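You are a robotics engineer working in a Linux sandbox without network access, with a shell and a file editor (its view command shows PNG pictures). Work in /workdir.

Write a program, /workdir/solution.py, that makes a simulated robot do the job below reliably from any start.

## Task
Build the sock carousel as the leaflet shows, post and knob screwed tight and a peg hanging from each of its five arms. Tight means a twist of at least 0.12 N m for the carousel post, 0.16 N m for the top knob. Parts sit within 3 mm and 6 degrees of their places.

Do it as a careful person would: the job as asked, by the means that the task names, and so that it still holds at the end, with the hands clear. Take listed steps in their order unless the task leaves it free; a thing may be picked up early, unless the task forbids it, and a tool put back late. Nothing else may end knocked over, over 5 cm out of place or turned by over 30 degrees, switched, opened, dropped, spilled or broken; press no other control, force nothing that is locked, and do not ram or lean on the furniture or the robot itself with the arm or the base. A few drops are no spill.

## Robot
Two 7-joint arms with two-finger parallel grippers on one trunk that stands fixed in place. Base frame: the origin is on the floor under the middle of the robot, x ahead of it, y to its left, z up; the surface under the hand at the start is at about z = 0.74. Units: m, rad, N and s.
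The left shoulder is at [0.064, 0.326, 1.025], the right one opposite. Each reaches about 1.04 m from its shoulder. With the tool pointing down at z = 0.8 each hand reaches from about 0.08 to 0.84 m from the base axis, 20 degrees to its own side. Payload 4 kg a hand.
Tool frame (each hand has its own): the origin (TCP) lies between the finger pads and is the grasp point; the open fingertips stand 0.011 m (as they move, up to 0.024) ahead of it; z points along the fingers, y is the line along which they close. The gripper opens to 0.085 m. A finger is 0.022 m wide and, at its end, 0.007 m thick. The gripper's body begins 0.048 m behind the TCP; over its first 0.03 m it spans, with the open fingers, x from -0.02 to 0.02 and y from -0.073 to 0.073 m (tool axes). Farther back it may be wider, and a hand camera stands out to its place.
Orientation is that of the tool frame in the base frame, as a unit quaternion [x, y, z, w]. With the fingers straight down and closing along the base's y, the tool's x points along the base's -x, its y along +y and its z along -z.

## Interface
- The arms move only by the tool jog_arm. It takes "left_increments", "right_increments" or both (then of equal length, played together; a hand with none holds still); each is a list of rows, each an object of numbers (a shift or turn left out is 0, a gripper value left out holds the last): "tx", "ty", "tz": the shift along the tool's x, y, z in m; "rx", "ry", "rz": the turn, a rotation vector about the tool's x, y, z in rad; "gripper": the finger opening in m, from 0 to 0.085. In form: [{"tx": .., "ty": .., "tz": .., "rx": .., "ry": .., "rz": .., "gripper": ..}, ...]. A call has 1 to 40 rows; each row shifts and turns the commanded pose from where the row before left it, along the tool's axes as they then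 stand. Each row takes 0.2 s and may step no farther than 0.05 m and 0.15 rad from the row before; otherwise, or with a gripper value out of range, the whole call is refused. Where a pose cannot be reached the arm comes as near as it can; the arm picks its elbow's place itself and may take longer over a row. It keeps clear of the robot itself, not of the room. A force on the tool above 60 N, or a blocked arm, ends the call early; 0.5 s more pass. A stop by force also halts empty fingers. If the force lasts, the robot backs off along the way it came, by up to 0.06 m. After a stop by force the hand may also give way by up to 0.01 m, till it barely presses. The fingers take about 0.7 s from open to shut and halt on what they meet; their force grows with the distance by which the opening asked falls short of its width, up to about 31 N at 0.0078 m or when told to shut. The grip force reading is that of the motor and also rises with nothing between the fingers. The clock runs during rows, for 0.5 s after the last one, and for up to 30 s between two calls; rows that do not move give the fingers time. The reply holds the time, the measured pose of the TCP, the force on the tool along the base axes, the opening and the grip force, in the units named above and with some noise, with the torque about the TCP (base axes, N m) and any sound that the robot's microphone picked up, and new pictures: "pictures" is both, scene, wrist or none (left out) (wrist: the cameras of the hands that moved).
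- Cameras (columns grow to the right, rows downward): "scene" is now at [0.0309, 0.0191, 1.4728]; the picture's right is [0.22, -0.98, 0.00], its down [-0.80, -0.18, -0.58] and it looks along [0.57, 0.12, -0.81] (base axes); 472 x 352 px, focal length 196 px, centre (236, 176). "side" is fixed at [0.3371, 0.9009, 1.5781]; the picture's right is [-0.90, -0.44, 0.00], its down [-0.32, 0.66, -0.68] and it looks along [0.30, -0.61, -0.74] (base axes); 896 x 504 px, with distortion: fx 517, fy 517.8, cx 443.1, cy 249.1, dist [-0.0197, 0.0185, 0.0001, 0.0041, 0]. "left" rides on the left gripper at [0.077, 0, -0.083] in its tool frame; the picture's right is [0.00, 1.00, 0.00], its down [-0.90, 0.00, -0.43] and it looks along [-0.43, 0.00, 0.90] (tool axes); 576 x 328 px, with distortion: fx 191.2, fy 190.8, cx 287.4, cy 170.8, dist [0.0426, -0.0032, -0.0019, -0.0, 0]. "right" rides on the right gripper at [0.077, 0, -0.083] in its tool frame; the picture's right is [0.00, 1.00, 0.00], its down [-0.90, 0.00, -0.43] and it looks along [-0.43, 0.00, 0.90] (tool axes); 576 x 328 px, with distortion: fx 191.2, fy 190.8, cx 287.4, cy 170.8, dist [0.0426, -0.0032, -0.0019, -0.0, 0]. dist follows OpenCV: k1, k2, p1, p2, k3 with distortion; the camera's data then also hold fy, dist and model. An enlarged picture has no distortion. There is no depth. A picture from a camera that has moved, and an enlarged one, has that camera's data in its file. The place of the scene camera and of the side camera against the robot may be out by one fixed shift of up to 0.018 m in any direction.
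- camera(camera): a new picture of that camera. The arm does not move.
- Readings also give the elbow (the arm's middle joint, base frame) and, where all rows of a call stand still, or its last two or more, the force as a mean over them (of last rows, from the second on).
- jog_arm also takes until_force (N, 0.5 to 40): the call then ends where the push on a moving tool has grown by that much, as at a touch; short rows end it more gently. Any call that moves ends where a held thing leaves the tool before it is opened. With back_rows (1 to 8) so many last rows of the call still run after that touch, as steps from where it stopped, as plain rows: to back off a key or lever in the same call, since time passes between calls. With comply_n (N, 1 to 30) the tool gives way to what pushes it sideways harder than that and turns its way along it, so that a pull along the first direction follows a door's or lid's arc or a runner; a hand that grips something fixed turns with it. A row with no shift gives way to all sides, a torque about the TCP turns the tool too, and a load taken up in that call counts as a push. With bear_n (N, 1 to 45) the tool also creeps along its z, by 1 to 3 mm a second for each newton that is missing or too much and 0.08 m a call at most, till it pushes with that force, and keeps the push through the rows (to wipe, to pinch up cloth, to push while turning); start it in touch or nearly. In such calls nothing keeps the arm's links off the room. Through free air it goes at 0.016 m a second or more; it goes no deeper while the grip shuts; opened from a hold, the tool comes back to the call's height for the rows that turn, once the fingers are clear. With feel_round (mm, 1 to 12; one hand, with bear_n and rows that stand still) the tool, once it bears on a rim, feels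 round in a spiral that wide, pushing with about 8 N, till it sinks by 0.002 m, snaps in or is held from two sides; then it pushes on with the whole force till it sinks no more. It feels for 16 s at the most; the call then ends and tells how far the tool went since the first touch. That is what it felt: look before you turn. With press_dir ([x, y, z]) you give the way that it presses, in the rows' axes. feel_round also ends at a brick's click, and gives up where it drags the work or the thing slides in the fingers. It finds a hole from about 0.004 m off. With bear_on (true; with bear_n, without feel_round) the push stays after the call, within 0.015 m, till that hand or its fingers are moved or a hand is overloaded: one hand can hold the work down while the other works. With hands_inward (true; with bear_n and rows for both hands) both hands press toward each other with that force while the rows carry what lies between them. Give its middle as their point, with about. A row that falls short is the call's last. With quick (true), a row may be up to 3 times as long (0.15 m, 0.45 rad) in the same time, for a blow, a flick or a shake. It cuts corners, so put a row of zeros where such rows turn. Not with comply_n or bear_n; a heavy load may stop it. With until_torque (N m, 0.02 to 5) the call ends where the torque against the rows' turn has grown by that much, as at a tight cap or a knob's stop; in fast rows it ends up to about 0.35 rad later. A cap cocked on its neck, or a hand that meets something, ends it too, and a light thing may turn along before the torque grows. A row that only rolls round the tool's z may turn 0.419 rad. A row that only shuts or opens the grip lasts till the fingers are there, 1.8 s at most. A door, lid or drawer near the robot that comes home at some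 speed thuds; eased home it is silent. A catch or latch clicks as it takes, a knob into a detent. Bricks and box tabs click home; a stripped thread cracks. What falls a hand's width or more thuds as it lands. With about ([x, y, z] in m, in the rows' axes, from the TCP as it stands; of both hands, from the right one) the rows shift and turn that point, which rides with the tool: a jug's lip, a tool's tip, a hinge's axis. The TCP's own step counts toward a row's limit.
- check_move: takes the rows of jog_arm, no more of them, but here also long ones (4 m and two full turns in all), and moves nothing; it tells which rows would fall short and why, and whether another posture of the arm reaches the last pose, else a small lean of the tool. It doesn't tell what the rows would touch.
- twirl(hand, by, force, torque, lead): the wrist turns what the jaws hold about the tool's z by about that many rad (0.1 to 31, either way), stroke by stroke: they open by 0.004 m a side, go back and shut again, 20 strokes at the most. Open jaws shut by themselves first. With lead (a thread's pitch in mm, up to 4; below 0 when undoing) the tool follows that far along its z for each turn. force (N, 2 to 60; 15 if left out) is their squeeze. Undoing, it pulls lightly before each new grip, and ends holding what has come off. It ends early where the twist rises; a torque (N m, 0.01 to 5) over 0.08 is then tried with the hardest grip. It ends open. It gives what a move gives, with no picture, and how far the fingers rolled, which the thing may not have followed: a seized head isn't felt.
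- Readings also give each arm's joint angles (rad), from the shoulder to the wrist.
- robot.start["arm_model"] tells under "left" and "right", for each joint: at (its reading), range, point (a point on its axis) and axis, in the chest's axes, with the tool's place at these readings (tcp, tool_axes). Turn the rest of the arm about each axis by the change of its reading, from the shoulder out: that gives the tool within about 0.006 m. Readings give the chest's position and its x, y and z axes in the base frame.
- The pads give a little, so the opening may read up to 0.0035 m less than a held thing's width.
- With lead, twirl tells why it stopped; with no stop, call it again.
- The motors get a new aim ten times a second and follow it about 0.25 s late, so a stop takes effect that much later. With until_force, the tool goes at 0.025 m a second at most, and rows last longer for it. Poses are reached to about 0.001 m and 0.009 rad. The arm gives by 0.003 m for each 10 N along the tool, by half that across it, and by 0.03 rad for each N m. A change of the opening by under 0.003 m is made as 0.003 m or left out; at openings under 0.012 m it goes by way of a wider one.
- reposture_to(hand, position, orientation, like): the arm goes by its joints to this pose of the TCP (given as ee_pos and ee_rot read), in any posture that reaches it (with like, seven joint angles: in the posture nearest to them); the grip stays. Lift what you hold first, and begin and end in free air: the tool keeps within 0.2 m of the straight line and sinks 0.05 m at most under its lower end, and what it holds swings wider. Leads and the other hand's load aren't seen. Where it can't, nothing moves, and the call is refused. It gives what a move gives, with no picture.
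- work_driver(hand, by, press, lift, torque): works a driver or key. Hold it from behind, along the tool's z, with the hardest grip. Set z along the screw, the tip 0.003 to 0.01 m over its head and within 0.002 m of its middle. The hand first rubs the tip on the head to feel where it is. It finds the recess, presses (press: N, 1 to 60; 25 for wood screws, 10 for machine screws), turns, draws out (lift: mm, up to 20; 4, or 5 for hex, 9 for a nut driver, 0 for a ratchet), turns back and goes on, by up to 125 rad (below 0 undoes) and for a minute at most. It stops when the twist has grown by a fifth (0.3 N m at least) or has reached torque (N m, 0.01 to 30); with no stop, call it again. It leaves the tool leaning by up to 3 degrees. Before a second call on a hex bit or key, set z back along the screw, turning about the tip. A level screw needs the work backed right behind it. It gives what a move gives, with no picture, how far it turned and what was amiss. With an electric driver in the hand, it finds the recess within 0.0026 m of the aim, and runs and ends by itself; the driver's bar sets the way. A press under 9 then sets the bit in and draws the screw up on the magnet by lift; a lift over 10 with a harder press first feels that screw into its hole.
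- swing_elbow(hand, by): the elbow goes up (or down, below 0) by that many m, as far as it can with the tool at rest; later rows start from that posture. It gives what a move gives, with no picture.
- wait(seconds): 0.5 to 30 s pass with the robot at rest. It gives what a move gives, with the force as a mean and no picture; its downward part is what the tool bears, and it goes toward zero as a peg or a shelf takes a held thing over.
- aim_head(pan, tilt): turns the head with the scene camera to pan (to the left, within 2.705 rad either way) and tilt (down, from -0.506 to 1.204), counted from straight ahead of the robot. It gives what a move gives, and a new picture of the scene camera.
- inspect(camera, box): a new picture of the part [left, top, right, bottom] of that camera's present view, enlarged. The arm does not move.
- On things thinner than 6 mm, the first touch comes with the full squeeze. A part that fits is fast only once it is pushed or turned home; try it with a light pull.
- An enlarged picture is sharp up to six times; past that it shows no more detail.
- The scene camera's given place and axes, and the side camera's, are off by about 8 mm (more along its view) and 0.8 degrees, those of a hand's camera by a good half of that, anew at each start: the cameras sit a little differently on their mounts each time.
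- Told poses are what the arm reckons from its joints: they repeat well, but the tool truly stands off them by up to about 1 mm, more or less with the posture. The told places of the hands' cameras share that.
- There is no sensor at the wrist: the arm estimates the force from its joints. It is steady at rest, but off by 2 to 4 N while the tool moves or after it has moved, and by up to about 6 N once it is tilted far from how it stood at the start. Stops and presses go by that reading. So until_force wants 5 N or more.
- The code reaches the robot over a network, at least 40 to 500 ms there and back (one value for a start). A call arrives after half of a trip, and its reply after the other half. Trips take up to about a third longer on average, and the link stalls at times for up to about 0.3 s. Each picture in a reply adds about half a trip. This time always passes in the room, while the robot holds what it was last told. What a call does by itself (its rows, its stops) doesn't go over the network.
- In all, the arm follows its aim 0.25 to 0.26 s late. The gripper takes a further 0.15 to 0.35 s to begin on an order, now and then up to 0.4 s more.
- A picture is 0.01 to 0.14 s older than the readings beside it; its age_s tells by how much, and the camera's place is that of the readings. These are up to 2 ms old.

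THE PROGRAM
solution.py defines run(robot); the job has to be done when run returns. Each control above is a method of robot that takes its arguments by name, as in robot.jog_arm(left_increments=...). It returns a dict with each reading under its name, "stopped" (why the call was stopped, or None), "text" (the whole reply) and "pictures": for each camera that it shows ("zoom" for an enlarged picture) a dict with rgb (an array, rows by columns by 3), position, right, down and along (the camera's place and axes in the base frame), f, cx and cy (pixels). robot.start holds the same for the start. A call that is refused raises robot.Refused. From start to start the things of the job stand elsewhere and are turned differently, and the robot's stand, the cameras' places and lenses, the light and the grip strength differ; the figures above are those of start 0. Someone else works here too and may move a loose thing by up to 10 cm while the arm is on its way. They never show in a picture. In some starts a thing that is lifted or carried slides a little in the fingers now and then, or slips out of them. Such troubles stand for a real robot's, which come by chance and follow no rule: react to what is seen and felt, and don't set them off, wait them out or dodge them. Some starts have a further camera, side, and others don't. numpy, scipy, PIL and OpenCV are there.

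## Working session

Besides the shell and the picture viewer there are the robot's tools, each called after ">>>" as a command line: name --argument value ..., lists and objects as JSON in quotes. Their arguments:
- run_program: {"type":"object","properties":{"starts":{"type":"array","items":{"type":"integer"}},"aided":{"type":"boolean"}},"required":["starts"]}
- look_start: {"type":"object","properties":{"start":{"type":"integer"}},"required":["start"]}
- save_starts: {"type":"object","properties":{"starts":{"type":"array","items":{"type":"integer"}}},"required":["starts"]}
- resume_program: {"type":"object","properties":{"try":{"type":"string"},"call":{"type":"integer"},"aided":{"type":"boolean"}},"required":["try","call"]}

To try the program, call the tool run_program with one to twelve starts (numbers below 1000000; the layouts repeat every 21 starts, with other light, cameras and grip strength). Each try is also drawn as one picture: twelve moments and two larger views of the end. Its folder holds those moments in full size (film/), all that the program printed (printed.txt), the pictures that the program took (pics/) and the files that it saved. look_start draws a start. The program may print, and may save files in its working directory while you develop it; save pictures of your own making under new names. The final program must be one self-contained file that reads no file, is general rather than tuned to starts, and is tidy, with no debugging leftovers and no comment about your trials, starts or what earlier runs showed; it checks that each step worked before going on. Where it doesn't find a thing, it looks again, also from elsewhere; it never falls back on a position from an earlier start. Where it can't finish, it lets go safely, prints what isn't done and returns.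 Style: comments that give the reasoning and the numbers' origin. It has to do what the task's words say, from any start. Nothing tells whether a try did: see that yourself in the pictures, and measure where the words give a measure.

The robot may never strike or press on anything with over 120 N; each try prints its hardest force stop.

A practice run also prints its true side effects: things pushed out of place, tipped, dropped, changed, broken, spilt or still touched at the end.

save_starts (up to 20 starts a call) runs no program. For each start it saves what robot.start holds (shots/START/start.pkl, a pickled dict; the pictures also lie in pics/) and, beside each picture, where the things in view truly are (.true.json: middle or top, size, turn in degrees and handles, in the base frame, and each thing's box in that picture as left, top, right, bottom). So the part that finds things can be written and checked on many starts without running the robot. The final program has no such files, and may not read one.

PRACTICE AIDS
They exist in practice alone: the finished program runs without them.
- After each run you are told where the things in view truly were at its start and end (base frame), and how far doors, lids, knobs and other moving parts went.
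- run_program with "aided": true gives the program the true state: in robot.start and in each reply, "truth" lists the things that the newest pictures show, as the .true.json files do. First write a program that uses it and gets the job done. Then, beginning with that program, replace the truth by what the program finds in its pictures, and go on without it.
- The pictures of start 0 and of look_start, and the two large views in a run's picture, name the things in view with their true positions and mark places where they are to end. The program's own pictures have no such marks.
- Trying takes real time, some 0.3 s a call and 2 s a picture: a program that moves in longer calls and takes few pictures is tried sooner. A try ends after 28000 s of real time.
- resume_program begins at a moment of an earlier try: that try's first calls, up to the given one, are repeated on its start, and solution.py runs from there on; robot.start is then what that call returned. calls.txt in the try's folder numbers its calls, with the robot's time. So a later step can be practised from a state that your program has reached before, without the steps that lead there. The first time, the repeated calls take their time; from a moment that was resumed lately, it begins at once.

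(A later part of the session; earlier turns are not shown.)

View /workdir/v/a.png

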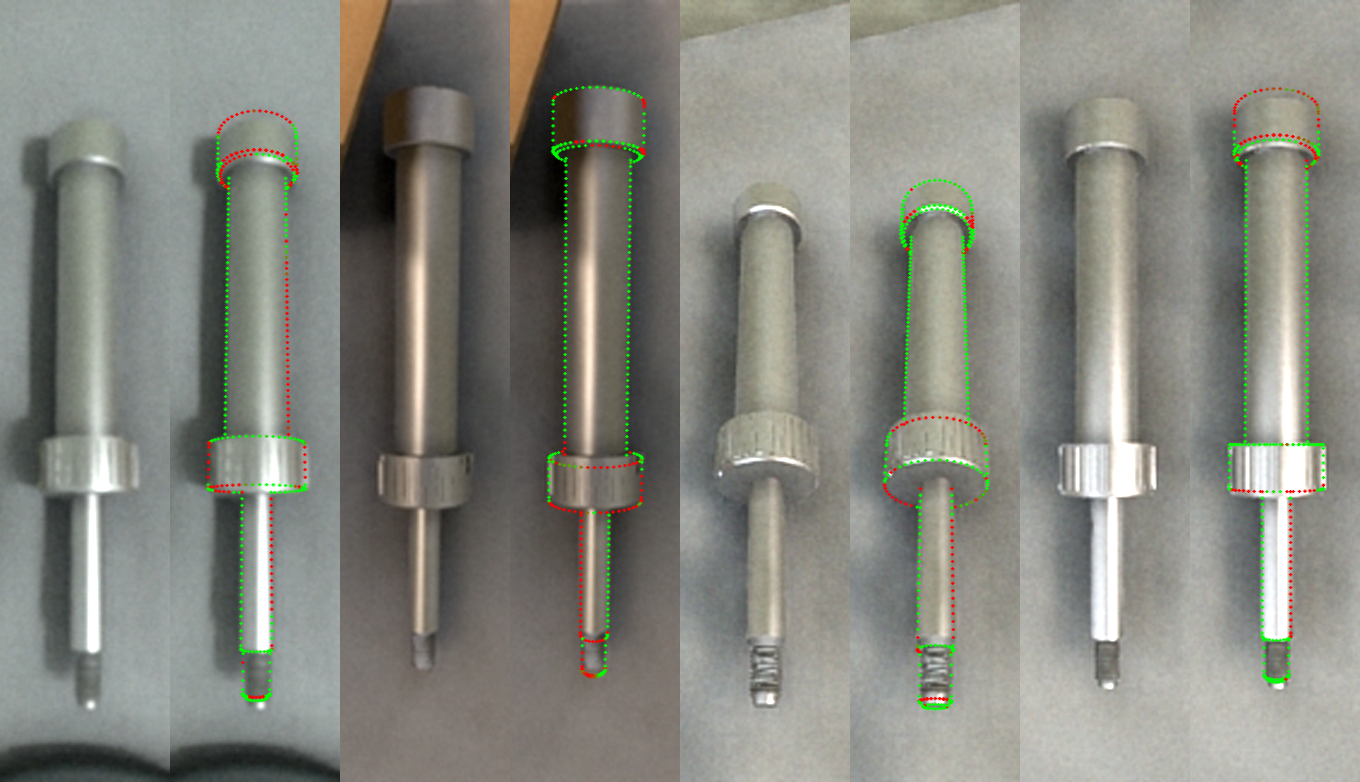

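View /workdir/v/a.png

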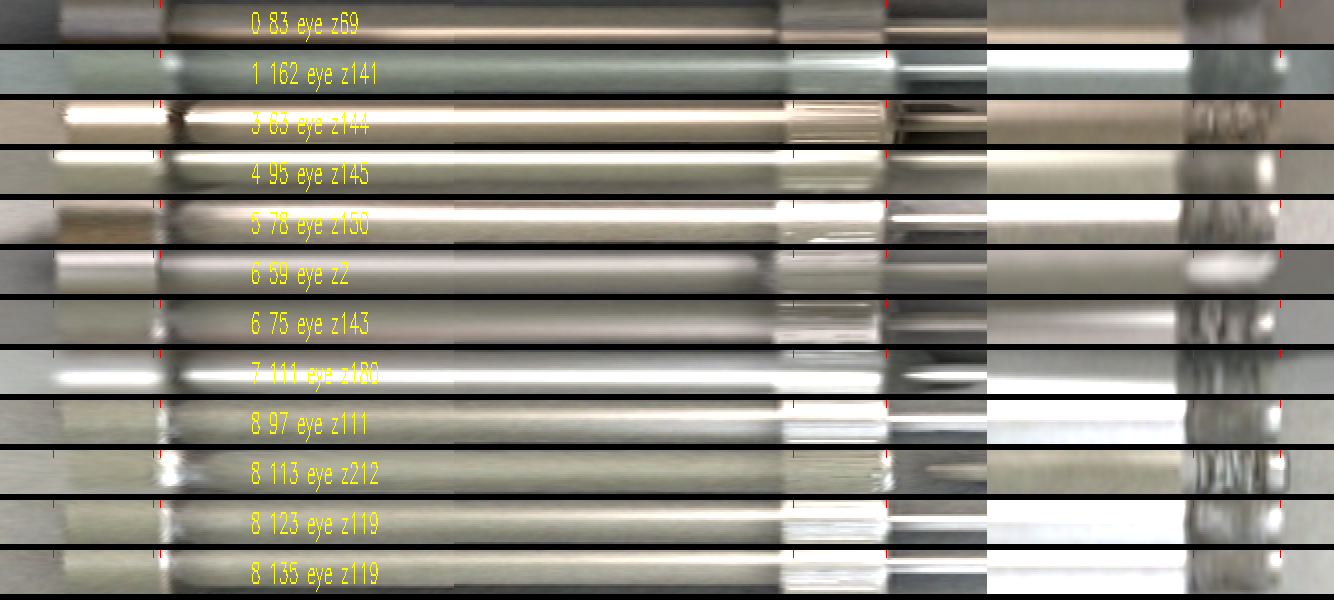

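```bash
cd /workdir; awk '/CHECKPOINT bearings/,/CHECKPOINT room/' runs/023_start0/log.txt | cut -c1-170 | head -40; grep -h "twir" runs/023_start[45]/log.txt | cut -c1-230 | sed -E "s/\{'by[^}]*\}//" | head -24
```

```text
[ 147.3 #54] CHECKPOINT bearings
[ 180.8 #55] SEEN holder block [0.67, -0.04, 0.751] -90.0 0
[ 180.8 #55]    repo l {} [0.7035, 0.1342, 0.9579] [ 0.5  -0.76 -0.52] F [1.4, 0.2, 1.5] Tz -0.11 w 0.0851 
[ 180.8 #56] search v56 foot moved [-0.12 -0.82 -0.34] [-0. -0. -0.] support 0.76/223
[ 184.3 #57]    repo l {} [0.711, 0.1308, 0.8927] [-0.53 -0.01 -0.07] F [2.9, 0.0, 2.2] Tz 0.06 w 0.0851 
[ 186.1 #58]    jog_ l {} [0.7111, 0.1306, 0.8932]  F [2.8, 0.0, 2.2] Tz 0.06 w 0.0304 
[ 187.2 #59]    repo l {} [0.7235, 0.1274, 0.8238] [ 0.23 -0.27 -0.03] F [0.7, 1.0, 1.8] Tz 0.09 w 0.0304 
[ 189.2 #60]    jog_ l {'until_force': 10} [0.7283, 0.1259, 0.7935]  F [1.0, 1.1, 2.5] Tz -0.01 w 0.0304 
[ 190.6 #61]    jog_ l {} [0.7285, 0.1267, 0.7946]  F [1.2, 2.4, 1.9] Tz -0.13 w 0.0077 
[ 194.6 #62] SEEN iron foot [0.693, 0.136, 0.761] 177.0 0
[ 194.6 #62]    jog_ l {'until_force': 30} [0.6886, 0.1368, 0.7939]  F [9.8, -2.5, 0.7] Tz 0.08 w 0.0073 
[ 195.5 #63]    repo l {} [0.6886, 0.1368, 0.7939] [0. 0. 0.] F [1.8, 1.2, 0.6] Tz 0.13 w 0.0073 
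[ 196.9 #64]    jog_ l {} [0.6886, 0.1369, 0.7938]  F [1.3, 0.5, 0.6] Tz 0.12 w 0.0299 
[ 198.7 #65]    jog_ l {} [0.6712, 0.1416, 0.8926]  F [1.5, 0.6, -0.8] Tz -0.04 w 0.0299 
[ 201.0 #66]    repo l {} [0.663, 0.1445, 0.9582] [-0.21 -0.23 -0.22] F [1.6, 0.5, -0.4] Tz -0.25 w 0.0299 
[ 201.0 #67] search v67 foot moved [ 1.7  -0.95 -0.34] [-0. -0.  0.] support 0.81/219
[ 202.3 #68]    repo l {} [0.6646, 0.1439, 0.9586] [-0.31  0.11  0.18] F [0.8, 0.8, -0.3] Tz -0.02 w 0.0299 
[ 202.3 #69] search v69 foot moved [ 0.07  0.15 -0.39] [ 0. -0. -0.] support 0.78/223
[ 204.7 #70]    repo l {} [0.6941, 0.1349, 0.8946] [ 0.44 -0.22  0.01] F [-0.3, 1.0, 0.9] Tz -0.03 w 0.0299 
[ 206.0 #71]    repo l {} [0.6933, 0.1353, 0.8239] [-0.36  0.18 -0.69] F [0.4, 0.5, 2.2] Tz -0.03 w 0.0299 
[ 208.0 #72]    jog_ l {'until_force': 10} [0.6942, 0.135, 0.795]  F [1.0, 0.1, 2.9] Tz 0.08 w 0.0299 
[ 209.2 #73]    jog_ l {} [0.6943, 0.1351, 0.7953]  F [1.1, 0.2, 3.2] Tz -0.02 w 0.0073 
[ 211.4 #74] SEEN iron foot [0.681, 0.14, 0.761] 178.0 0
[ 211.4 #74]    jog_ l {'until_force': 30} [0.6809, 0.1394, 0.795]  F [11.0, -3.4, 0.7] Tz -0.02 w 0.0073 
[ 212.3 #75]    repo l {} [0.6809, 0.1394, 0.7951] [0.  0.  0.1] F [2.3, -0.8, 1.2] Tz -0.05 w 0.0073 
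[ 213.7 #76]    jog_ l {} [0.6809, 0.1395, 0.795]  F [1.6, -0.7, 0.6] Tz -0.04 w 0.0299 
[ 215.7 #77]    jog_ l {} [0.6799, 0.1397, 0.8952]  F [1.4, 1.3, 0.5] Tz -0.06 w 0.0299 
[ 216.9 #78]    repo l {} [0.6517, 0.1485, 0.9586] [-0.52  0.3   0.18] F [1.1, 0.2, -0.1] Tz 0.13 w 0.0299 
[ 216.9 #79] search v79 foot moved [ 0.48 -0.78 -0.29] [ 0. -0.  0.] support 0.86/223
[ 216.9 #79] CHECKPOINT room
[ 455.0 #126]    twir l  [0.6596, 0.1104, 0.9104]  F [-0.5, 0.6, 0.3] Tz 0.03 w 0.0444 fingers rolled: 12.566 | strokes: 5
[ 525.2 #128]    twir l  [0.6593, 0.1096, 0.9082]  F [-0.7, -1.8, 0.0] Tz -0.07 w 0.0444 fingers rolled: 11.956 | strokes: 6 | stopped: the twist at the wrist ros
[ 538.7 #130]    twir l  [0.6592, 0.11, 0.9071]  F [0.5, 0.4, 1.1] Tz 0.03 w 0.0444 fingers rolled: 0.035 | strokes: 2 | stopped: the twist at the wrist rose to t
[ 973.1 #307]    twir l  [0.6599, 0.1104, 0.9694]  F [-0.9, -0.3, 1.2] Tz 0.09 w 0.0468 fingers rolled: 12.566 | strokes: 5
[1035.3 #309]    twir l  [0.6596, 0.1107, 0.966]  F [-3.0, 0.8, 0.5] Tz 0.01 w 0.0468 fingers rolled: 12.566 | strokes: 5
[1116.2 #311]    twir l  [0.6598, 0.1101, 0.9641]  F [-0.7, 1.6, -0.4] Tz 0.12 w 0.0468 fingers rolled: 11.886 | strokes: 7 | stopped: the twist at the wrist rose
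[1130.0 #313]    twir l  [0.6592, 0.1105, 0.9636]  F [-1.4, -0.1, -0.5] Tz 0.05 w 0.0477 fingers rolled: 0.035 | strokes: 2 | stopped: the twist at the wrist rose
[ 363.6 #107]    twir l  [0.6201, 0.006, 0.9084]  F [-0.4, -0.8, 1.3] Tz 0.12 w 0.0449 fingers rolled: 12.566 | strokes: 5
[ 425.1 #109]    twir l  [0.6196, 0.0066, 0.9063]  F [0.8, -1.3, 1.1] Tz 0.13 w 0.0449 fingers rolled: 12.566 | strokes: 5
[ 438.3 #111]    twir l  [0.6206, 0.0067, 0.9057]  F [0.3, 0.1, 1.3] Tz -0.01 w 0.0449 fingers rolled: 0.035 | strokes: 2 | stopped: the twist at the wrist rose t
[ 963.4 #340]    twir l  [0.6196, 0.0062, 0.9714]  F [0.3, -0.4, 1.4] Tz 0.15 w 0.0475 fingers rolled: 12.566 | strokes: 6
[1026.0 #342]    twir l  [0.62, 0.0059, 0.9689]  F [-0.3, -0.9, 1.1] Tz 0.12 w 0.0473 fingers rolled: 12.566 | strokes: 6
[1088.8 #344]    twir l  [0.6203, 0.0057, 0.9654]  F [-1.1, -1.2, 0.3] Tz 0.18 w 0.0473 fingers rolled: 12.566 | strokes: 6
[1102.6 #346]    twir l  [0.6197, 0.006, 0.9657]  F [0.8, -0.6, 2.0] Tz 0.09 w 0.0473 fingers rolled: 0.017 | strokes: 2 | stopped: the twist at the wrist rose to
```

```bash
cd /workdir && wc -l src/* && cat src/00_head.py src/10_geometry.py src/20_parts.py
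```

```text
    14 src/00_head.py
   204 src/10_geometry.py
   181 src/20_parts.py
   398 src/30_vision.py
   181 src/40_world.py
   185 src/50_arms.py
   333 src/60_planning.py
   118 src/70_looking.py
   168 src/80_handling.py
   184 src/90_job.py
  1966 total
"""Builds the sock carousel."""

import copy
import functools
import itertools
from collections import namedtuple

import cv2
import numpy as np
from scipy import ndimage
from scipy.optimize import least_squares
from scipy.spatial import KDTree
from scipy.spatial.transform import Rotation

# ---------------------------------------------------------------- frames and solids

MM = 0.001
UP = np.array([0.0, 0.0, 1.0])


def turn(rotvec):
    return Rotation.from_rotvec(rotvec).as_matrix()


def about_x(angle):
    return turn([angle, 0, 0])


def about_y(angle):
    return turn([0, angle, 0])


def about_z(angle):
    return turn([0, 0, angle])


def unit(v):
    v = np.asarray(v, float)
    return v / np.maximum(np.linalg.norm(v, axis=-1, keepdims=True), 1e-12)


def wrap(angle, period=2 * np.pi):
    return (angle + period / 2) % period - period / 2


def heading(v):
    return np.arctan2(v[1], v[0])


def angle_between(a, b):
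    return np.arccos(np.clip(unit(a) @ unit(b), -1, 1))


def least_turn(a, b):
    """The smallest rotation that takes direction a to direction b."""
    return turn(unit(np.cross(a, b)) * angle_between(a, b))


class Pose:
    """A rigid frame. a @ b chains two frames; a(points) maps points out of frame a."""

    def __init__(self, p=(0, 0, 0), R=np.eye(3)):
        self.p, self.R = np.array(p, float), np.array(R, float)

    def __matmul__(self, other):
        return Pose(self(other.p), self.R @ other.R)

    def __call__(self, points):
        return np.asarray(points) @ self.R.T + self.p

    def inv(self):
        return Pose(-self.R.T @ self.p, self.R.T)

    def shifted(self, by):
        return Pose(self.p + by, self.R)

    def turned(self, R, pivot):
        return Pose(R @ (self.p - pivot) + pivot, R @ self.R)

    def gap(self, other):
        """Distance and angle to another frame."""
        return np.linalg.norm(self.p - other.p), Rotation.from_matrix(self.R.T @ other.R).magnitude()

    def toward(self, other, share):
        rotvec = Rotation.from_matrix(self.R.T @ other.R).as_rotvec()
        return Pose(self.p + share * (other.p - self.p), self.R @ turn(share * rotvec))


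def line_marks(a, b, spacing=2 * MM):
    """Points along a straight edge, each with the edge's direction."""
    a, b = np.asarray(a, float), np.asarray(b, float)
    n = max(2, int(np.linalg.norm(b - a) / spacing))
    return a + np.outer((np.arange(n) + 0.5) / n, b - a), np.tile(unit(b - a), (n, 1))


def circle_marks(centre, radius, n=None):
    n = n or int(np.clip(2 * np.pi * radius / (2 * MM), 24, 90))
    a = np.arange(n) * 2 * np.pi / n
    out = np.column_stack([np.cos(a), np.sin(a), 0 * a])
    return centre + radius * out, np.cross(UP, out)


class Round:
    """A cylinder or cone about an upright axis through (x, 0), bored or not. Sizes in mm.

    A blunt one meets its neighbours at so flat an angle that it shows no edges; a fillet rounds its top edge.
    """

    def __init__(self, z0, z1, r0, r1=None, x=0.0, bore=0.0, blunt=False, fillet=0.0):
        self.z0, self.z1, self.r0, self.bore, self.fillet = z0 * MM, z1 * MM, r0 * MM, bore * MM, fillet * MM
        self.r1 = self.r0 if r1 is None else r1 * MM
        self.foot = np.array([x * MM, 0, 0])
        self.rims = [(self.foot + self.z0 * UP, self.r0), (self.foot + self.z1 * UP, self.r1)]
        self.hull = np.vstack([circle_marks(*rim)[0] for rim in self.rims])
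        self.blunt = blunt

    def distance(self, P):
        r, z = np.hypot(P[..., 0] - self.foot[0], P[..., 1]), P[..., 2]
        radial = np.maximum(r - np.interp(z, [self.z0, self.z1], [self.r0, self.r1]),
                            self.bore - r if self.bore else -1.0)
        rounding = self.fillet * (z > (self.z0 + self.z1) / 2)
        radial, axial = radial + rounding, np.maximum(self.z0 - z, z - self.z1) + rounding
        return (np.hypot(np.maximum(radial, 0), np.maximum(axial, 0)) + np.minimum(np.maximum(radial, axial), 0)
                - rounding)

    def edges(self):
        """Points, directions and two ways out of the solid, for each fixed edge."""
        for centre, radius in self.rims[:0 if self.blunt else 1 if self.fillet else 2]:
            P, T = circle_marks(centre, radius)
            yield P, T, np.cross(T, UP), np.cross(T, UP)
            if self.bore:
                P, T = circle_marks(centre, self.bore)
                yield P, T, np.cross(UP, T), np.cross(UP, T)

    def outline(self, eye):
        """The lines along which the mantle and the fillet turn away from the eye."""
        if self.fillet:
            P, T = circle_marks(self.foot + (self.z1 - self.fillet) * UP, self.r1 - self.fillet)
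            normal = unit(np.cross(T, eye - P))
            normal *= np.sign(normal[:, 2:])
            outer = (normal * np.cross(T, UP)).sum(axis=1) > 0
            yield (P + self.fillet * normal)[outer], T[outer]
        v = eye - self.foot
        radius = self.r0 + (self.r1 - self.r0) * (v[2] - self.z0) / (self.z1 - self.z0)
        if self.blunt or abs(radius) >= np.hypot(v[0], v[1]):
            return
        half = np.arccos(radius / np.hypot(v[0], v[1]))
        for a in (heading(v) - half, heading(v) + half):
            out = np.array([np.cos(a), np.sin(a), 0])
            bottom, top = [centre + r * out for centre, r in self.rims]
            yield line_marks(bottom, top - self.fillet * UP)

    def skin(self, spacing):
        corners = np.array([[self.bore, self.z0], [self.r0, self.z0], [self.r1, self.z1], [self.bore, self.z1]])
        rings = np.unique(np.vstack([np.linspace(a, b, int(np.linalg.norm(b - a) / spacing) + 2)
                                     for a, b in zip(corners, corners[1:])]), axis=0)
        return np.vstack([circle_marks(self.foot + z * UP, r, int(2 * np.pi * r / spacing) + 6)[0] for r, z in rings])


class Block:
    """A box between two corners, in mm."""

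    def __init__(self, x, y, z):
        self.lo, self.hi = np.sort(np.array([x, y, z], float) * MM, axis=1).T
        self.hull = np.array(list(itertools.product(*zip(self.lo, self.hi))))

    def distance(self, P):
        d = np.maximum(self.lo - P, P - self.hi)
        return np.linalg.norm(np.maximum(d, 0), axis=-1) + np.minimum(d.max(axis=-1), 0)

    def edges(self):
        for a, b in itertools.combinations(self.hull, 2):
            if np.count_nonzero(a != b) == 1:
                P, T = line_marks(a, b)
                ways = np.diag(np.sign(a - (self.lo + self.hi) / 2))[a == b]
                yield P, T, np.tile(ways[0], (len(P), 1)), np.tile(ways[1], (len(P), 1))

    def outline(self, eye):
        return ()

    def skin(self, spacing):
        axes = [np.linspace(a, b, max(2, int(np.ceil((b - a) / spacing)) + 1)) for a, b in zip(self.lo, self.hi)]
        P = np.array(list(itertools.product(*axes)))
        return P[self.distance(P) > -1e-6]


class Shape:
    """A union of solids.

    marks are further edges in its surface; holes are the dark openings in its flat faces, each an
    outline and the way it faces; grain is the spacing of the points that stand for it as an obstacle.
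    """

    def __init__(self, solids, marks=(), holes=(), grain=5 * MM):
        self.solids, self.holes = solids, holes
        P, T, one, other = map(np.vstack, zip(*[e for s in solids for e in s.edges()]))
        # An edge that is buried in another solid, or flush with it, does not show.
        shows = np.minimum(self.distance(P + 0.3 * MM * one), self.distance(P + 0.3 * MM * other)) > 0.1 * MM
        self.marks = [(P[shows], T[shows])] + list(marks)
        self.hull = np.vstack([s.hull for s in solids])
        self.middle = (self.hull.min(axis=0) + self.hull.max(axis=0)) / 2
        self.radius = np.linalg.norm(self.hull - self.middle, axis=1).max()
        skin = np.vstack([s.skin(grain) for s in solids])
        self.skin = skin[self.distance(skin) > -0.1 * MM]

    def distance(self, P):
        return np.min([s.distance(P) for s in self.solids], axis=0)

    def hides(self, P, eye, margin, reach=0.2):
        """Which points have the shape between themselves and the eye (traced in growing steps)."""
        steps = np.geomspace(0.7 * MM, reach, 36)
        return self.distance(P[:, None] + steps[:, None] * unit(eye - P)[:, None]).min(axis=1) < margin

    def contours(self, eye):
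        """Edge points and directions that an eye in the shape's frame can see."""
        P, T = map(np.vstack, zip(*self.marks, *[line for s in self.solids for line in s.outline(eye)]))
        seen = ~self.hides(P, eye, -0.12 * MM, 2 * self.radius)
        return P[seen], T[seen]

# ---------------------------------------------------------------- the things
# Sizes are in mm, measured on enlarged pictures and between the jaws. Every part has its z upward
# as it sits in the finished carousel, and its origin in the face that it sits on.

TABLE = 0.74
FIFTH = 2 * np.pi / 5
SOCKET_RADIUS, EYE_RADIUS = 18 * MM, 96.5 * MM  # hub axis to tenon, and tenon to the middle of the eye

Rest = namedtuple("Rest", "name pose period")
Pinch = namedtuple("Pinch", "point across width cost")
# Pinches that cost this much are no good for mounting a part. They fetch what lies close to a fixture, or
# crosswise far out, where the tool has to lean outward to reach.
MAKESHIFT = 4.0


class Kind:
    """A sort of thing: its shape, its colour, the ways it can lie, and where it can be pinched."""

    def __init__(self, name, shape, colour, rests, pinches=()):
        self.name, self.shape, self.colour, self.pinches = name, shape, colour, pinches
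        self.nose = shape.hull[:, 2].min() * UP  # the end that goes in first
        self.rests = {}
        for rest, R, period, lift in rests:
            # Put its middle over the origin and its lowest point on whatever it lies on.
            p = -R @ shape.middle
            p[2] = lift * MM - (shape.hull @ R[2]).min()
            self.rests[rest] = Rest(rest, Pose(p, R), period)
        self.stops = [name for name in self.rests if name in ("upright", "lying", "on edge")]  # how it may be laid down

    def headings(self, rest):
        """The headings to try in a search: steps that move its ends by about 7 mm."""
        return np.arange(0, self.rests[rest].period + 1e-6, min(7 * MM / self.shape.radius, 0.2))


def rest(name, R=np.eye(3), period=360, lift=0):
    """period: the turn in degrees after which it looks the same again (0 if round)."""
    return name, R, np.radians(period), lift


def pinches_across(point, direction, width, cost=0.0):
    return [Pinch(np.array(point) * MM, sign * direction, width * MM, cost) for sign in (1, -1)]


def pinches_round(z, width, cost=0.0, angles=range(0, 180, 15)):
    """A round thing can be pinched across any diameter."""
    return [p for a in np.radians(angles) for p in pinches_across((0, 0, z), about_z(a)[:, 1], width, cost)]


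def ring(z, radius, x=0.0):
    return circle_marks(np.array([x, 0, z]) * MM, radius * MM)


def polygon_marks(corners):
    return [line_marks(a, b) for a, b in zip(corners, np.roll(corners, 1, axis=0))]


def tipped(degrees):
    return about_y(np.radians(degrees))


OVER = about_x(np.pi)
SOCKETS = [np.array([[10.7, -4.2, 25], [25.3, -4.2, 25], [25.3, 4.2, 25], [10.7, 4.2, 25]]) * MM
           @ about_z(k * FIFTH).T for k in range(5)]
PEG_TAPER = [np.array([[-6.1, y, -40.5], [-3, y, -56], [3, y, -56], [6.1, y, -40.5]]) * MM for y in (-4, 4)]

FOOT = Kind("foot", Shape(
    [Round(0, 9.6, 79.7), Round(9.6, 22, 79.7, 28, blunt=True), Round(22, 28.5, 14),
     Round(28.5, 41, 4), Round(41, 42, 4, 3)], grain=8 * MM),
    "dark", [rest("upright", period=0)], pinches_round(35, 8))

POST = Kind("post", Shape(
    [Round(0, 0.8, 13.2, 14), Round(0.8, 15.5, 14), Round(15.5, 16.3, 14, 13.2), Round(16.3, 109, 10),
     Round(109, 125, 15), Round(125, 169.5, 4.5), Round(169.5, 182.9, 3.85), Round(182.9, 184, 3.85, 2.85)]),
    "metal", [rest("upright", period=0), rest("lying", tipped(89.5))],
    # Its weight is centred 75 mm up the shaft; the collar is for turning it.
    [p for z in (75, 62, 88, 48) for p in pinches_round(z, 20, abs(z - 75) / 30, [0])] + pinches_round(120, 30, 3)
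    + pinches_round(75, 20, 1, (-24, -12, 12, 24)))
HIGHLIGHT = Round(2, 170, 2)  # the bright streak along the post

HUB = Kind("hub", Shape(
    [Round(0, 24.3, 29), Round(24.3, 25, 29, 28.3)],
    marks=[ring(25, 5.5), ring(0, 5.5)] + [m for corners in SOCKETS for m in polygon_marks(corners)],
    holes=[(corners, UP) for corners in SOCKETS] + [(ring(25, 5)[0], UP), (ring(0, 5)[0], -UP)]),
    "teal", [rest("upright", period=72), rest("lying", tipped(90)), rest("upside down", OVER, 0)],
    pinches_round(16, 58))

ARM = Kind("arm", Shape(
    [Block((-6.6, 86), (-6, 6), (0, 12)), Round(0, 12, 13.25, x=96.5, bore=8.9),
     Block((-6.6, 6.6), (-3.75, 3.75), (-18, 0))]),
    "white", [rest("upright", tipped(9.8)), rest("on rails", lift=4),
              rest("on its left", tipped(-3.8) @ about_x(-np.pi / 2)),
              rest("on its right", tipped(-3.8) @ about_x(np.pi / 2)), rest("upside down", OVER)],
    [p for x in (15, 24, 34, 48, 68) for axis in np.eye(3)[1:] for p in pinches_across((x, 0, 7), axis, 12, (x - 15) / 50)]
    + [p for roll in (-0.42, 0.42) for p in pinches_across((20, 0, 6), about_x(roll)[:, 1], 14.5, MAKESHIFT)])

DISC = Kind("disc", Shape(
    [Round(0, 9.3, 26.7), Round(9.3, 10, 26.7, 26)], marks=[ring(10, 6)], holes=[(ring(10, 5.5)[0], UP)]),
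    "teal", [rest("upright", period=0)], pinches_round(7, 53.4))

KNOB = Kind("knob", Shape(
    [Round(0, 24, 15.8, fillet=4)], marks=[ring(0, 4.7)], holes=[(ring(0, 4.5)[0], -UP)]),
    "orange", [rest("upright", period=0), rest("lying", tipped(90)), rest("upside down", OVER, 0)],
    pinches_round(16, 32))

PEG = Kind("peg", Shape(
    [Round(0, 12.5, 12.8), Block((-6.1, 6.1), (-4, 4), (-40.5, 0)), Block((-3, 3), (-4, 4), (-56, -40.5))],
    marks=[m for corners in PEG_TAPER for m in polygon_marks(corners)[1:]]),
    "orange", [rest("lying", tipped(80) @ about_z(np.pi / 2)), rest("on edge", tipped(80)),
               rest("upside down", OVER, 0), rest("in the rack", period=0, lift=6)],
    pinches_round(7, 25.6) + [p for z in (-18, -30) for axis, width in zip(np.eye(3), (12.2, 8))
                              for p in pinches_across((0, 0, z), axis, width, MAKESHIFT)])
# From end to end as it lies, level with the tip of its tail.
PEG.pinches += [p for lie in ("lying", "on edge") for back in [PEG.rests[lie].pose.inv()]
                for p in pinches_across(back([0.8 * MM, 0, 7 * MM]) / MM, back.R[:, 0], 69.5, MAKESHIFT)]

PEG_HEAD = Kind("peg's head", Shape(PEG.shape.solids[:1]), "orange", [])

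# The space that the finished carousel takes up, however its hub is turned.
FINISHED = Kind("carousel", Shape([Round(0, 225, 30), Round(134, 203, 130)], grain=10 * MM), None, [])

RACK_HOLES = [np.array([42 * k, 0, 62]) * MM for k in range(-2, 3)]
RACK = Kind("rack", Shape(
    [Block((-112, 112), (-20, 20), (54, 62))] + [Block((s * 100, s * 110), (-35, 35), (0, 54)) for s in (1, -1)],
    holes=[(circle_marks(centre, 8 * MM)[0], UP) for centre in RACK_HOLES], grain=6 * MM),
    "wood", [rest("upright", period=180)])

HOLDER = Kind("holder", Shape([Block((-35, 35), (-35, 35), (0, 25))], marks=[ring(25, 14.5)],
                              holes=[(ring(25, 12)[0], UP)], grain=6 * MM), "wood", [rest("upright", period=90)])

RAILS = Kind("rails", Shape(
    [Block((-100, 100), (s * 17.5, s * 27.5), (0, 22)) for s in (1, -1)]
    + [Block((s * 83, s * 97), (-17.5, 17.5), (0, 8)) for s in (1, -1)], grain=6 * MM),
    "wood", [rest("upright", period=180)])

LEAFLET, HEM = [Kind("leaflet", Shape([Block((0, 2), (-210, 210), (0, height))], grain=10 * MM), None,
                     [rest("upright", tipped(29.5))]) for height in (340, 60)]


class Thing:
    """One thing on the table or in the carousel, as last seen."""

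    def __init__(self, kind, pose, rest=None, score=0.0):
        self.kind, self.shape, self.pose, self.rest, self.score = kind, kind.shape, pose, rest, score

    @classmethod
    def lying(cls, kind, rest, spot, yaw):
        return cls(kind, Pose([spot[0], spot[1], TABLE], about_z(yaw)) @ kind.rests[rest].pose, rest)

    @property
    def middle(self):
        return self.pose(self.shape.middle)

    @property
    def skin(self):
        return self.pose(self.shape.skin)

    def distance(self, points):
        return self.shape.distance(self.pose.inv()(points))


def fingertip(opening):
    """How far the fingertips stand ahead of the TCP: 11 mm when open, more as the 57 mm links swing in."""
    sine = 0.6575 - (0.085 - opening) / 2 / 0.05715
    return 0.011 + 0.0531 * (np.sqrt(1 - sine ** 2) - 0.7534)


@functools.cache
def gripper_shapes(opening_mm):
    """The gripper in its tool frame: the part that its own camera sees, and the whole of it."""
    tip, y = fingertip(opening_mm * MM) / MM, opening_mm / 2
    front = [Block((-20, 20), (-73, 73), (-85, -62)), Block((-20, 20), (-30, 30), (-62, -48))]
    for s in (1, -1):
        front += [Block((-11, 11), (s * y, s * (y + 7.5)), (tip - 7, tip)),
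                  Block((-11, 11), (s * y, s * (y + 14)), (tip - 39, tip - 6)),
                  Block((-16, 16), (s * y, s * min(y + 38, 76)), (tip - 55, tip - 39)),
                  Block((-20, 20), (s * y, s * min(y + 58, 76)), (-62, tip - 50))]
    back = [Round(-360, -85, 46), Block((-56, 0), (-15, 15), (-120, -82)),
            Block((0, 100), (-25, 25), (-128, -81)), Block((0, 87), (-46, 46), (-205, -135))]
    return Shape(front, grain=0.1), Shape(front + back, grain=0.1)
```

```bash
cd /workdir && cat src/40_world.py src/50_arms.py
```

```text
# ---------------------------------------------------------------- what is where

FIXTURES = (RACK, HOLDER, RAILS)
SPINNING = (HUB, ARM, PEG)
COLOURS = ("wood", "teal", "orange", "white", "metal")
USUAL_RESTS = {POST: ["lying"], PEG: ["lying", "on edge"], ARM: ["upright", "on rails"]}


class World:
    """The leaflet's stand, the loose things on the table, and the carousel as far as it is built."""

    def __init__(self):
        self.stand, self.loose, self.built = [], [], []
        self.tumbled = set()  # kinds of which one was dropped, and may now lie any way up

    def things(self, without=()):
        return [t for t in self.stand + self.loose + self.built if t not in without]

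    def obstacles(self, without=()):
        return np.vstack([np.zeros((0, 3))] + [t.skin for t in self.things(without)])

    def lying(self, kind):
        return [t for t in self.loose if t.kind is kind]

    def mounted(self, kind):
        return [t for t in self.built if t.kind is kind]

    def forget(self, thing):
        self.loose = [t for t in self.loose if t is not thing]

    def follow(self, part, seen):
        """Takes over a new sighting of a mounted part."""
        if part.kind in (ARM, PEG):
            # These have some degrees and millimetres of play, and tell little about the rest.
            part.pose = seen
            return
        axis, spin = self.built[0].pose.p, about_z(heading((seen.R @ part.pose.R.T)[:, 0]) * (part.kind is HUB))
        shift = (seen(part.shape.middle) - part.pose.turned(spin, axis)(part.shape.middle)) * [1, 1, 0]
        for thing in self.built:
            thing.pose = (thing.pose.turned(spin, axis) if thing.kind in SPINNING else thing.pose).shifted(shift)

    def sight(self, view, part):
        """Looks for a mounted part near its place."""
        # An arm swings with the hub and in its socket, and sags until the knob clamps it.
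        sag = 0.3 if self.mounted(KNOB) else 6
        spread = {ARM: (4, 12, sag, 0.3, sag, 10), HUB: (5, 5, 0.3, 0, 0, 8)}.get(part.kind, (5, 5, 0.3, 0, 0, 0))
        shape = PEG_HEAD.shape if part.kind is PEG else part.shape
        hiders = view.held + [t for t in self.built if t is not part]
        return search(view, shape, part.pose, spread, part.pose.R, hiders)

    def confirm(self, view, part):
        seen = self.sight(view, part)
        # A peg's head is as round and as wide as the eye under it, so its colour has to show too.
        if seen.support < 0.45 or part.kind is PEG and Plan(view).agreement(Thing(PEG_HEAD, seen.pose))[1] < 0.6:
            return False
        if part.kind is not ARM or self.mounted(KNOB):
            self.follow(part, seen.pose)
        return True

    def find_leaflet(self, views):
        """The leaflet is the one tall obstacle, and its print must not be taken for parts."""
        found = []
        for view in views:
            hem = Plan(view).find_leaflet()
            seen = fit([view], hem.shape, hem.pose, (10, 10, 1, 0.1, 0.5, 4), reach=8 * MM)
            found.append((hem.score * seen.support, seen.pose))
        score, pose = max(found, key=lambda f: f[0])
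        if score > 7:
            # It stands like a tent, so there is a second panel behind the ridge.
            self.stand = [Thing(LEAFLET, pose), Thing(LEAFLET, pose.turned(about_z(np.pi), pose([0, 0, 0.34])))]

    def find_foot(self, views):
        found = [self.measure(view, plan, thing) for view in views for plan in [Plan(view, self.stand)]
                 for thing in plan.find_grey(FOOT, "upright", 1)]
        foot = max((t for t in found if t.score > 0.25), key=lambda t: t.score, default=None)
        return foot and Thing.lying(FOOT, "upright", foot.middle, 0)

    def measure(self, view, plan, thing):
        """Fits a thing that rests on something, and scores how well the picture bears it out."""
        hiders = [t for t in self.stand + self.built + self.loose
                  if t.kind is not thing.kind and t.kind.colour in ("dark", "metal", "wood")
                  and np.linalg.norm(t.middle - thing.middle) < 0.25 and not self.same(t, thing)]
        # An arm may lie across another part, at another height and tilt than on the table.
        give = 2.0 if thing.kind is ARM else 0.5
        seen = search(view, thing.shape, thing.pose, (6, 6, give, give, give, 4), hiders=hiders)
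        thing = Thing(thing.kind, seen.pose, thing.rest)
        in_view, inside, around = plan.agreement(thing)
        coloured = inside - around
        if thing.kind is POST:
            # An arm covers two thirds of the highlight, so that much counts for nothing; standing, it shows none.
            coloured = ramp(inside - 0.5 * around, 0.55, 0.95) if thing.rest == "lying" else ramp(seen.support, 0.3, 0.55)
        thing.score = float(in_view * coloured * (0.5 + 0.5 * seen.support))
        # Two things cannot be in one place, nor can one float; of two equal sightings the closer one counts.
        gap = min([t.distance(thing.skin).min() for t in hiders], default=1.0)
        if gap < -4 * MM or thing.rest == "on rails" and gap > 4 * MM:
            thing.score *= 0.8
        thing.score -= 0.05 * plan.pixel / MM
        return thing

    @staticmethod
    def same(one, other):
        """Whether two sightings must be of one and the same thing."""
        if one.kind is other.kind and one.kind not in (ARM, PEG):
            return True
        # One picture tells little of a thing's height, so they are compared at the same one.
        level = (one.middle - other.middle)[2] * UP
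        shared = (one.distance(other.skin + level) < 4 * MM).mean() + (other.distance(one.skin - level) < 4 * MM).mean()
        return shared > 0.55 and (one.kind.colour == other.kind.colour or {one.kind, other.kind} == {ARM, POST})

    def note(self, thing):
        rivals = [t for t in self.loose if self.same(t, thing)]
        if thing.score > 0.3 and all(thing.score > t.score for t in rivals):
            self.loose = [t for t in self.loose if t not in rivals] + [thing]

    def rests(self, kind):
        if kind in self.tumbled:
            return [rest for rest in kind.rests if rest != "in the rack"]
        return USUAL_RESTS.get(kind, ["upright"])

    def recheck(self, view, plan):
        """Follows the known things in a new picture, and forgets those that have plainly gone."""
        for thing in list(self.loose):
            in_view, coloured, _ = plan.agreement(thing)
            if in_view < 0.6 or thing.rest == "in the rack" or any(view.hidden(thing, t) for t in self.lying(RACK)):
                continue
            again = self.measure(view, plan, thing)
            if again.score > 0.6 * thing.score:
                thing.pose, thing.score = again.pose, again.score
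            elif coloured < 0.2 and thing.kind is not POST:
                self.loose.remove(thing)
            else:
                # Any fair sighting may now take its place.
                thing.score = 0.3

    def observe(self, view, colours=COLOURS, recheck=True):
        """Brings the loose things up to date with one picture."""
        plan = Plan(view, self.stand + self.built + view.held)
        if plan.seen.sum() < 500:
            return
        if recheck:
            self.recheck(view, plan)
        standing = [t for t in self.lying(POST) if t.rest == "upright" and t.score > 0.3]
        for thing in standing:
            plan.hide(thing)
        settled = [t.kind for t in self.built + standing if t.kind not in (ARM, PEG)]
        for colour in colours:
            kinds = [k for k in FIXTURES + (HUB, DISC, KNOB, PEG, ARM, POST) if k.colour == colour and k not in settled]
            if colour == "orange":
                self.find_in_rack(view, plan)
            if kinds and colour != "metal":
                for readings in plan.find_coloured(colour, [(k, rest) for k in kinds for rest in self.rests(k)]):
                    self.note(max((self.measure(view, plan, t) for t in readings), key=lambda t: t.score))
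            elif kinds:
                for thing in self.lying(ARM) + self.lying(RACK):
                    if thing.score > 0.6:
                        plan.hide(thing)
                for thing in plan.find_grey(POST, "lying", 3):
                    self.note(self.measure(view, plan, thing))

    def take_stock(self, views, colours=COLOURS):
        """Finds everything in the views of a survey: first what hides or resembles other things."""
        if not self.stand:
            self.find_leaflet(views[2::3])
        if not self.built:
            self.built = [foot for foot in [self.find_foot(views)] if foot]
        for some in (colours[:1], colours[1:]):
            for view in views:
                self.observe(view, some, recheck=False)

    def find_in_rack(self, view, plan):
        """A peg in the rack shows little more than its head, so each hole is looked at by itself."""
        for rack in self.lying(RACK):
            for hole in rack.pose(RACK_HOLES):
                head = Thing(PEG_HEAD, Pose(hole))
                in_view, inside, around = plan.agreement(head)
                if in_view > 0.5 and inside > 0.75:
                    head = self.measure(view, plan, head)
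                    self.note(Thing(PEG, head.pose, "in the rack", head.score))
                    plan.hide(Thing(PEG, head.pose))


# ---------------------------------------------------------------- the arms

class Trouble(Exception):
    """A step went wrong; the message says how."""


# The joints' ranges, less a margin, and clear of the stretched shoulder, elbow and wrist (at 0).
JOINTS_LOW = np.array([-2.9, 0.15, -2.9, 0.27, -2.9, 0.3, -2.85])
JOINTS_HIGH = np.array([2.9, 2.0, 2.9, 2.42, 2.9, 1.95, 2.85])
SWIVELS = (0.3, 0.65, 0.0)  # how far the elbow leans outward from upright, in order of preference


def tool_facing(yaw, tilt=0.0, toward=0.0):
    """Fingers down and the camera on the side of `yaw`; then the fingers tilted out toward a heading."""
    return turn(tilt * np.array([np.sin(toward), -np.cos(toward), 0])) @ about_z(yaw) @ OVER


def backed(pose, distance):
    return pose.shifted(-distance * pose.R[:, 2])


class Chain:
    """The joints of one arm."""

    def __init__(self, model, chest):
        self.points, self.axes = chest(model["point"]), unit(model["axis"]) @ chest.R.T
        self.tool = chest @ Pose(model["tcp"], Rotation.from_matrix(np.transpose(model["tool_axes"])).as_matrix())
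        self.readings = np.array(model["at"])
        # With all joints at zero the arm points straight up, and rolls and bends alternate.
        tool, points, axes = self.forward(np.zeros(7))
        self.shoulder, self.straight = np.r_[points[0, :2], points[1, 2]], tool.R
        self.lengths = np.diff([*points[1::2, 2], tool.p[2]])
        self.signs, self.side = np.sign(axes[:, 1] + axes[:, 2]), np.sign(self.shoulder[1])

    def forward(self, joints):
        """The tool's pose, and a point on and the direction of each joint's axis."""
        frame, points, axes = Pose(), [], []
        for point, axis, R in zip(self.points, self.axes, turn((joints - self.readings)[:, None] * self.axes)):
            points.append(frame(point))
            axes.append(frame.R @ axis)
            frame = frame @ Pose(point - R @ point, R)
        return frame @ self.tool, np.array(points), np.array(axes)

    def postures(self, p, R, swivel):
        """Joint angles for many tool poses at once, and how awkward each is (infinite if out of reach)."""
        upper, fore, last = self.lengths
        wrist = p - last * R[..., 2]
        span = np.linalg.norm(wrist - self.shoulder, axis=-1, keepdims=True)
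        line = (wrist - self.shoulder) / span
        up = unit(UP - line[..., 2:] * line)
        along = (span ** 2 + upper ** 2 - fore ** 2) / (2 * span)
        elbow = self.shoulder + along * line + np.sqrt(np.maximum(upper ** 2 - along ** 2, 0)) * (
            np.cos(swivel) * up + np.sin(swivel) * self.side * np.cross(up, line))
        frame, angles = np.eye(3), []
        for link in (elbow - self.shoulder, wrist - elbow, R[..., 2]):
            x, y, z = np.moveaxis((unit(link)[..., None, :] @ frame)[..., 0, :], -1, 0)
            roll, bend = np.arctan2(y, x), np.arccos(np.clip(z, -1, 1))
            angles += [roll, bend]
            frame = frame @ Rotation.from_euler("ZY", np.c_[roll.ravel(), bend.ravel()]).as_matrix().reshape(R.shape)
        left = frame.swapaxes(-1, -2) @ R @ self.straight.T
        joints = np.stack(angles + [np.arctan2(left[..., 1, 0], left[..., 0, 0])], axis=-1) * self.signs
        margin = np.minimum(joints - JOINTS_LOW, JOINTS_HIGH - joints)
        # The room is only known to be free over the table, and the other arm waits on its own side.
        inside = ((np.maximum(np.abs(elbow[..., 1]), np.abs(wrist[..., 1])) < np.maximum(0.56, np.abs(p[..., 1]) + 0.12))
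                  & (np.minimum(self.side * wrist[..., 1], self.side * p[..., 1]) > -0.27))
        cost = 4 * (np.maximum(0.35 - margin, 0) ** 2).sum(axis=-1)
        return joints, np.where(inside & (margin.min(axis=-1) > 0), cost, np.inf)

    def ease(self, p, R):
        """For runs of poses (last axis but one): the cost of the best swivel that keeps them in one sweep, and it."""
        costs = []
        for rank, swivel in enumerate(SWIVELS):
            joints, cost = self.postures(p, R, swivel)
            smooth = np.ptp(joints, axis=-2).max(axis=-1) < 1.2
            costs.append(np.where(smooth, cost.max(axis=-1) + 0.08 * rank, np.inf))
        return np.min(costs, axis=0), np.take(SWIVELS, np.argmin(costs, axis=0))

    def solve(self, *poses):
        """The joints for the first of these poses, such that the others can follow; None if they cannot."""
        p, R = np.array([pose.p for pose in poses]), np.array([pose.R for pose in poses])
        cost, swivel = self.ease(p, R)
        if np.isinf(cost):
            return None
        joints = self.postures(p, R, swivel)[0][0]
        # The real links are set off sideways by 25 mm in all, which a few damped Newton steps take up.
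        for _ in range(5):
            tool, points, axes = self.forward(joints)
            J = np.vstack([np.cross(axes, tool.p - points).T, 0.3 * axes.T])
            miss = np.r_[p[0] - tool.p, 0.3 * Rotation.from_matrix(R[0] @ tool.R.T).as_rotvec()]
            joints = joints + J.T @ np.linalg.solve(J @ J.T + 1e-4 * np.eye(6), miss)
        return joints


class Hand:
    """One arm with its gripper and its camera."""

    def __init__(self, robot, name):
        self.robot, self.name, start = robot, name, robot.start
        self.chain = Chain(start["arm_model"][name], Pose(start["chest position"], np.transpose(start["chest axes"])))
        self.read(start)
        picture = start["pictures"][name]
        self.intrinsics = np.array([[picture["f"], 0, picture["cx"]],
                                    [0, picture.get("fy", picture["f"]), picture["cy"]], [0, 0, 1]])
        self.distortion = np.array(picture.get("dist", np.zeros(5)), float)
        self.frame_size = np.array(picture["rgb"].shape[1::-1])
        # The camera's place on the tool as told, and as it turns out to be.
        self.mount = self.lens = self.pose.inv() @ picture_pose(picture)
        self.home = Pose([0.44, 0.42 * self.chain.side, 1.12], tool_facing(0))
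        # The thing in the fingers with its pose in the tool frame, its width there, and where it could go back to.
        self.load, self.load_width, self.origin = None, 0.0, None

    def read(self, reply):
        self.pose = Pose(reply[f"{self.name}_ee_pos"], Rotation.from_quat(reply[f"{self.name}_ee_rot"]).as_matrix())
        self.joints, self.opening = np.array(reply[f"{self.name}_joint angles"]), reply[f"{self.name}_width"]
        self.force = np.array(reply[f"{self.name}_wrist_force"])
        return reply

    @property
    def held(self):
        """The thing in the fingers, where it is now."""
        return self.load and Thing(self.load.kind, self.pose @ self.load.pose)

    def grips(self, width):
        # The pads give, so the opening may read up to 3.5 mm less than a thing's width.
        return -3.5 * MM < self.opening - width < 2 * MM

    def check_load(self):
        if not self.grips(self.load_width):
            raise Trouble(f"the {self.load.kind.name} has slipped")

    def play(self, rows, **options):
        for first in range(0, len(rows), 40):
            reply = self.read(self.robot.jog_arm(**{f"{self.name}_increments": rows[first:first + 40]}, **options))
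            if reply["stopped"]:
                break
        return reply

    def jog(self, *poses, step=0.02, **options):
        """Goes along straight lines, `step` a row, and then stands still for a row."""
        rows, last = [], self.pose
        for pose in poses:
            distance, angle = last.gap(pose)
            count = int(max(distance / step, angle / 0.1)) + 1
            marks = [last.toward(pose, k / count) for k in range(count + 1)]
            for one, next_one in zip(marks, marks[1:]):
                row = one.inv() @ next_one
                rows.append(dict(zip(("tx", "ty", "tz", "rx", "ry", "rz"),
                                     np.r_[row.p, Rotation.from_matrix(row.R).as_rotvec()].tolist())))
            last = pose
        return self.play(rows + [{"tz": 0.0}], **options)

    def go(self, pose, joints, splits=2):
        """Goes by the joints. The robot refuses some free ways as a whole; they are split, and at last jogged."""
        try:
            reply = self.read(self.robot.reposture_to(
                hand=self.name, position=pose.p.tolist(), orientation=Rotation.from_matrix(pose.R).as_quat().tolist(),
                like=joints.tolist()))
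        except self.robot.Refused:
            if splits:
                middle = (self.joints + joints) / 2
                self.go(self.chain.forward(middle)[0], middle, splits - 1)
                return self.go(pose, joints, splits - 1)
            reply = self.jog(pose, until_force=15)
        distance, angle = self.pose.gap(pose)
        if distance > 5 * MM or angle > 0.1:
            raise Trouble(f"the {self.name} arm stopped on its way: {reply['stopped']}")

    def settle(self, pose):
        """A short move that has to end exactly: by the joints it is good to 0.5 mm, as a jog to 1 mm."""
        self.go(pose, self.joints, 0)

    def set_fingers(self, opening):
        self.play([{"gripper": float(np.clip(opening, 0, 0.085))}])

    def zoom(self, box):
        return View(self.robot.inspect(camera=self.name, box=[int(b) for b in box])["pictures"]["zoom"], self)

    def photo(self, point, radius):
        """An enlarged picture of what lies round a point; beyond six times it would show no more."""
        local = (self.pose @ self.lens).inv()(point)
        uv = cv2.projectPoints(local[None], np.zeros(3), np.zeros(3), self.intrinsics, self.distortion)[0].ravel()
        half = np.clip(radius * self.intrinsics[0, 0] / max(local[2], 0.02), self.frame_size[1] / 12, 150)
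        uv = np.clip(uv, half, self.frame_size - half)
        return self.zoom(np.round(np.r_[uv - half, uv + half]))
```

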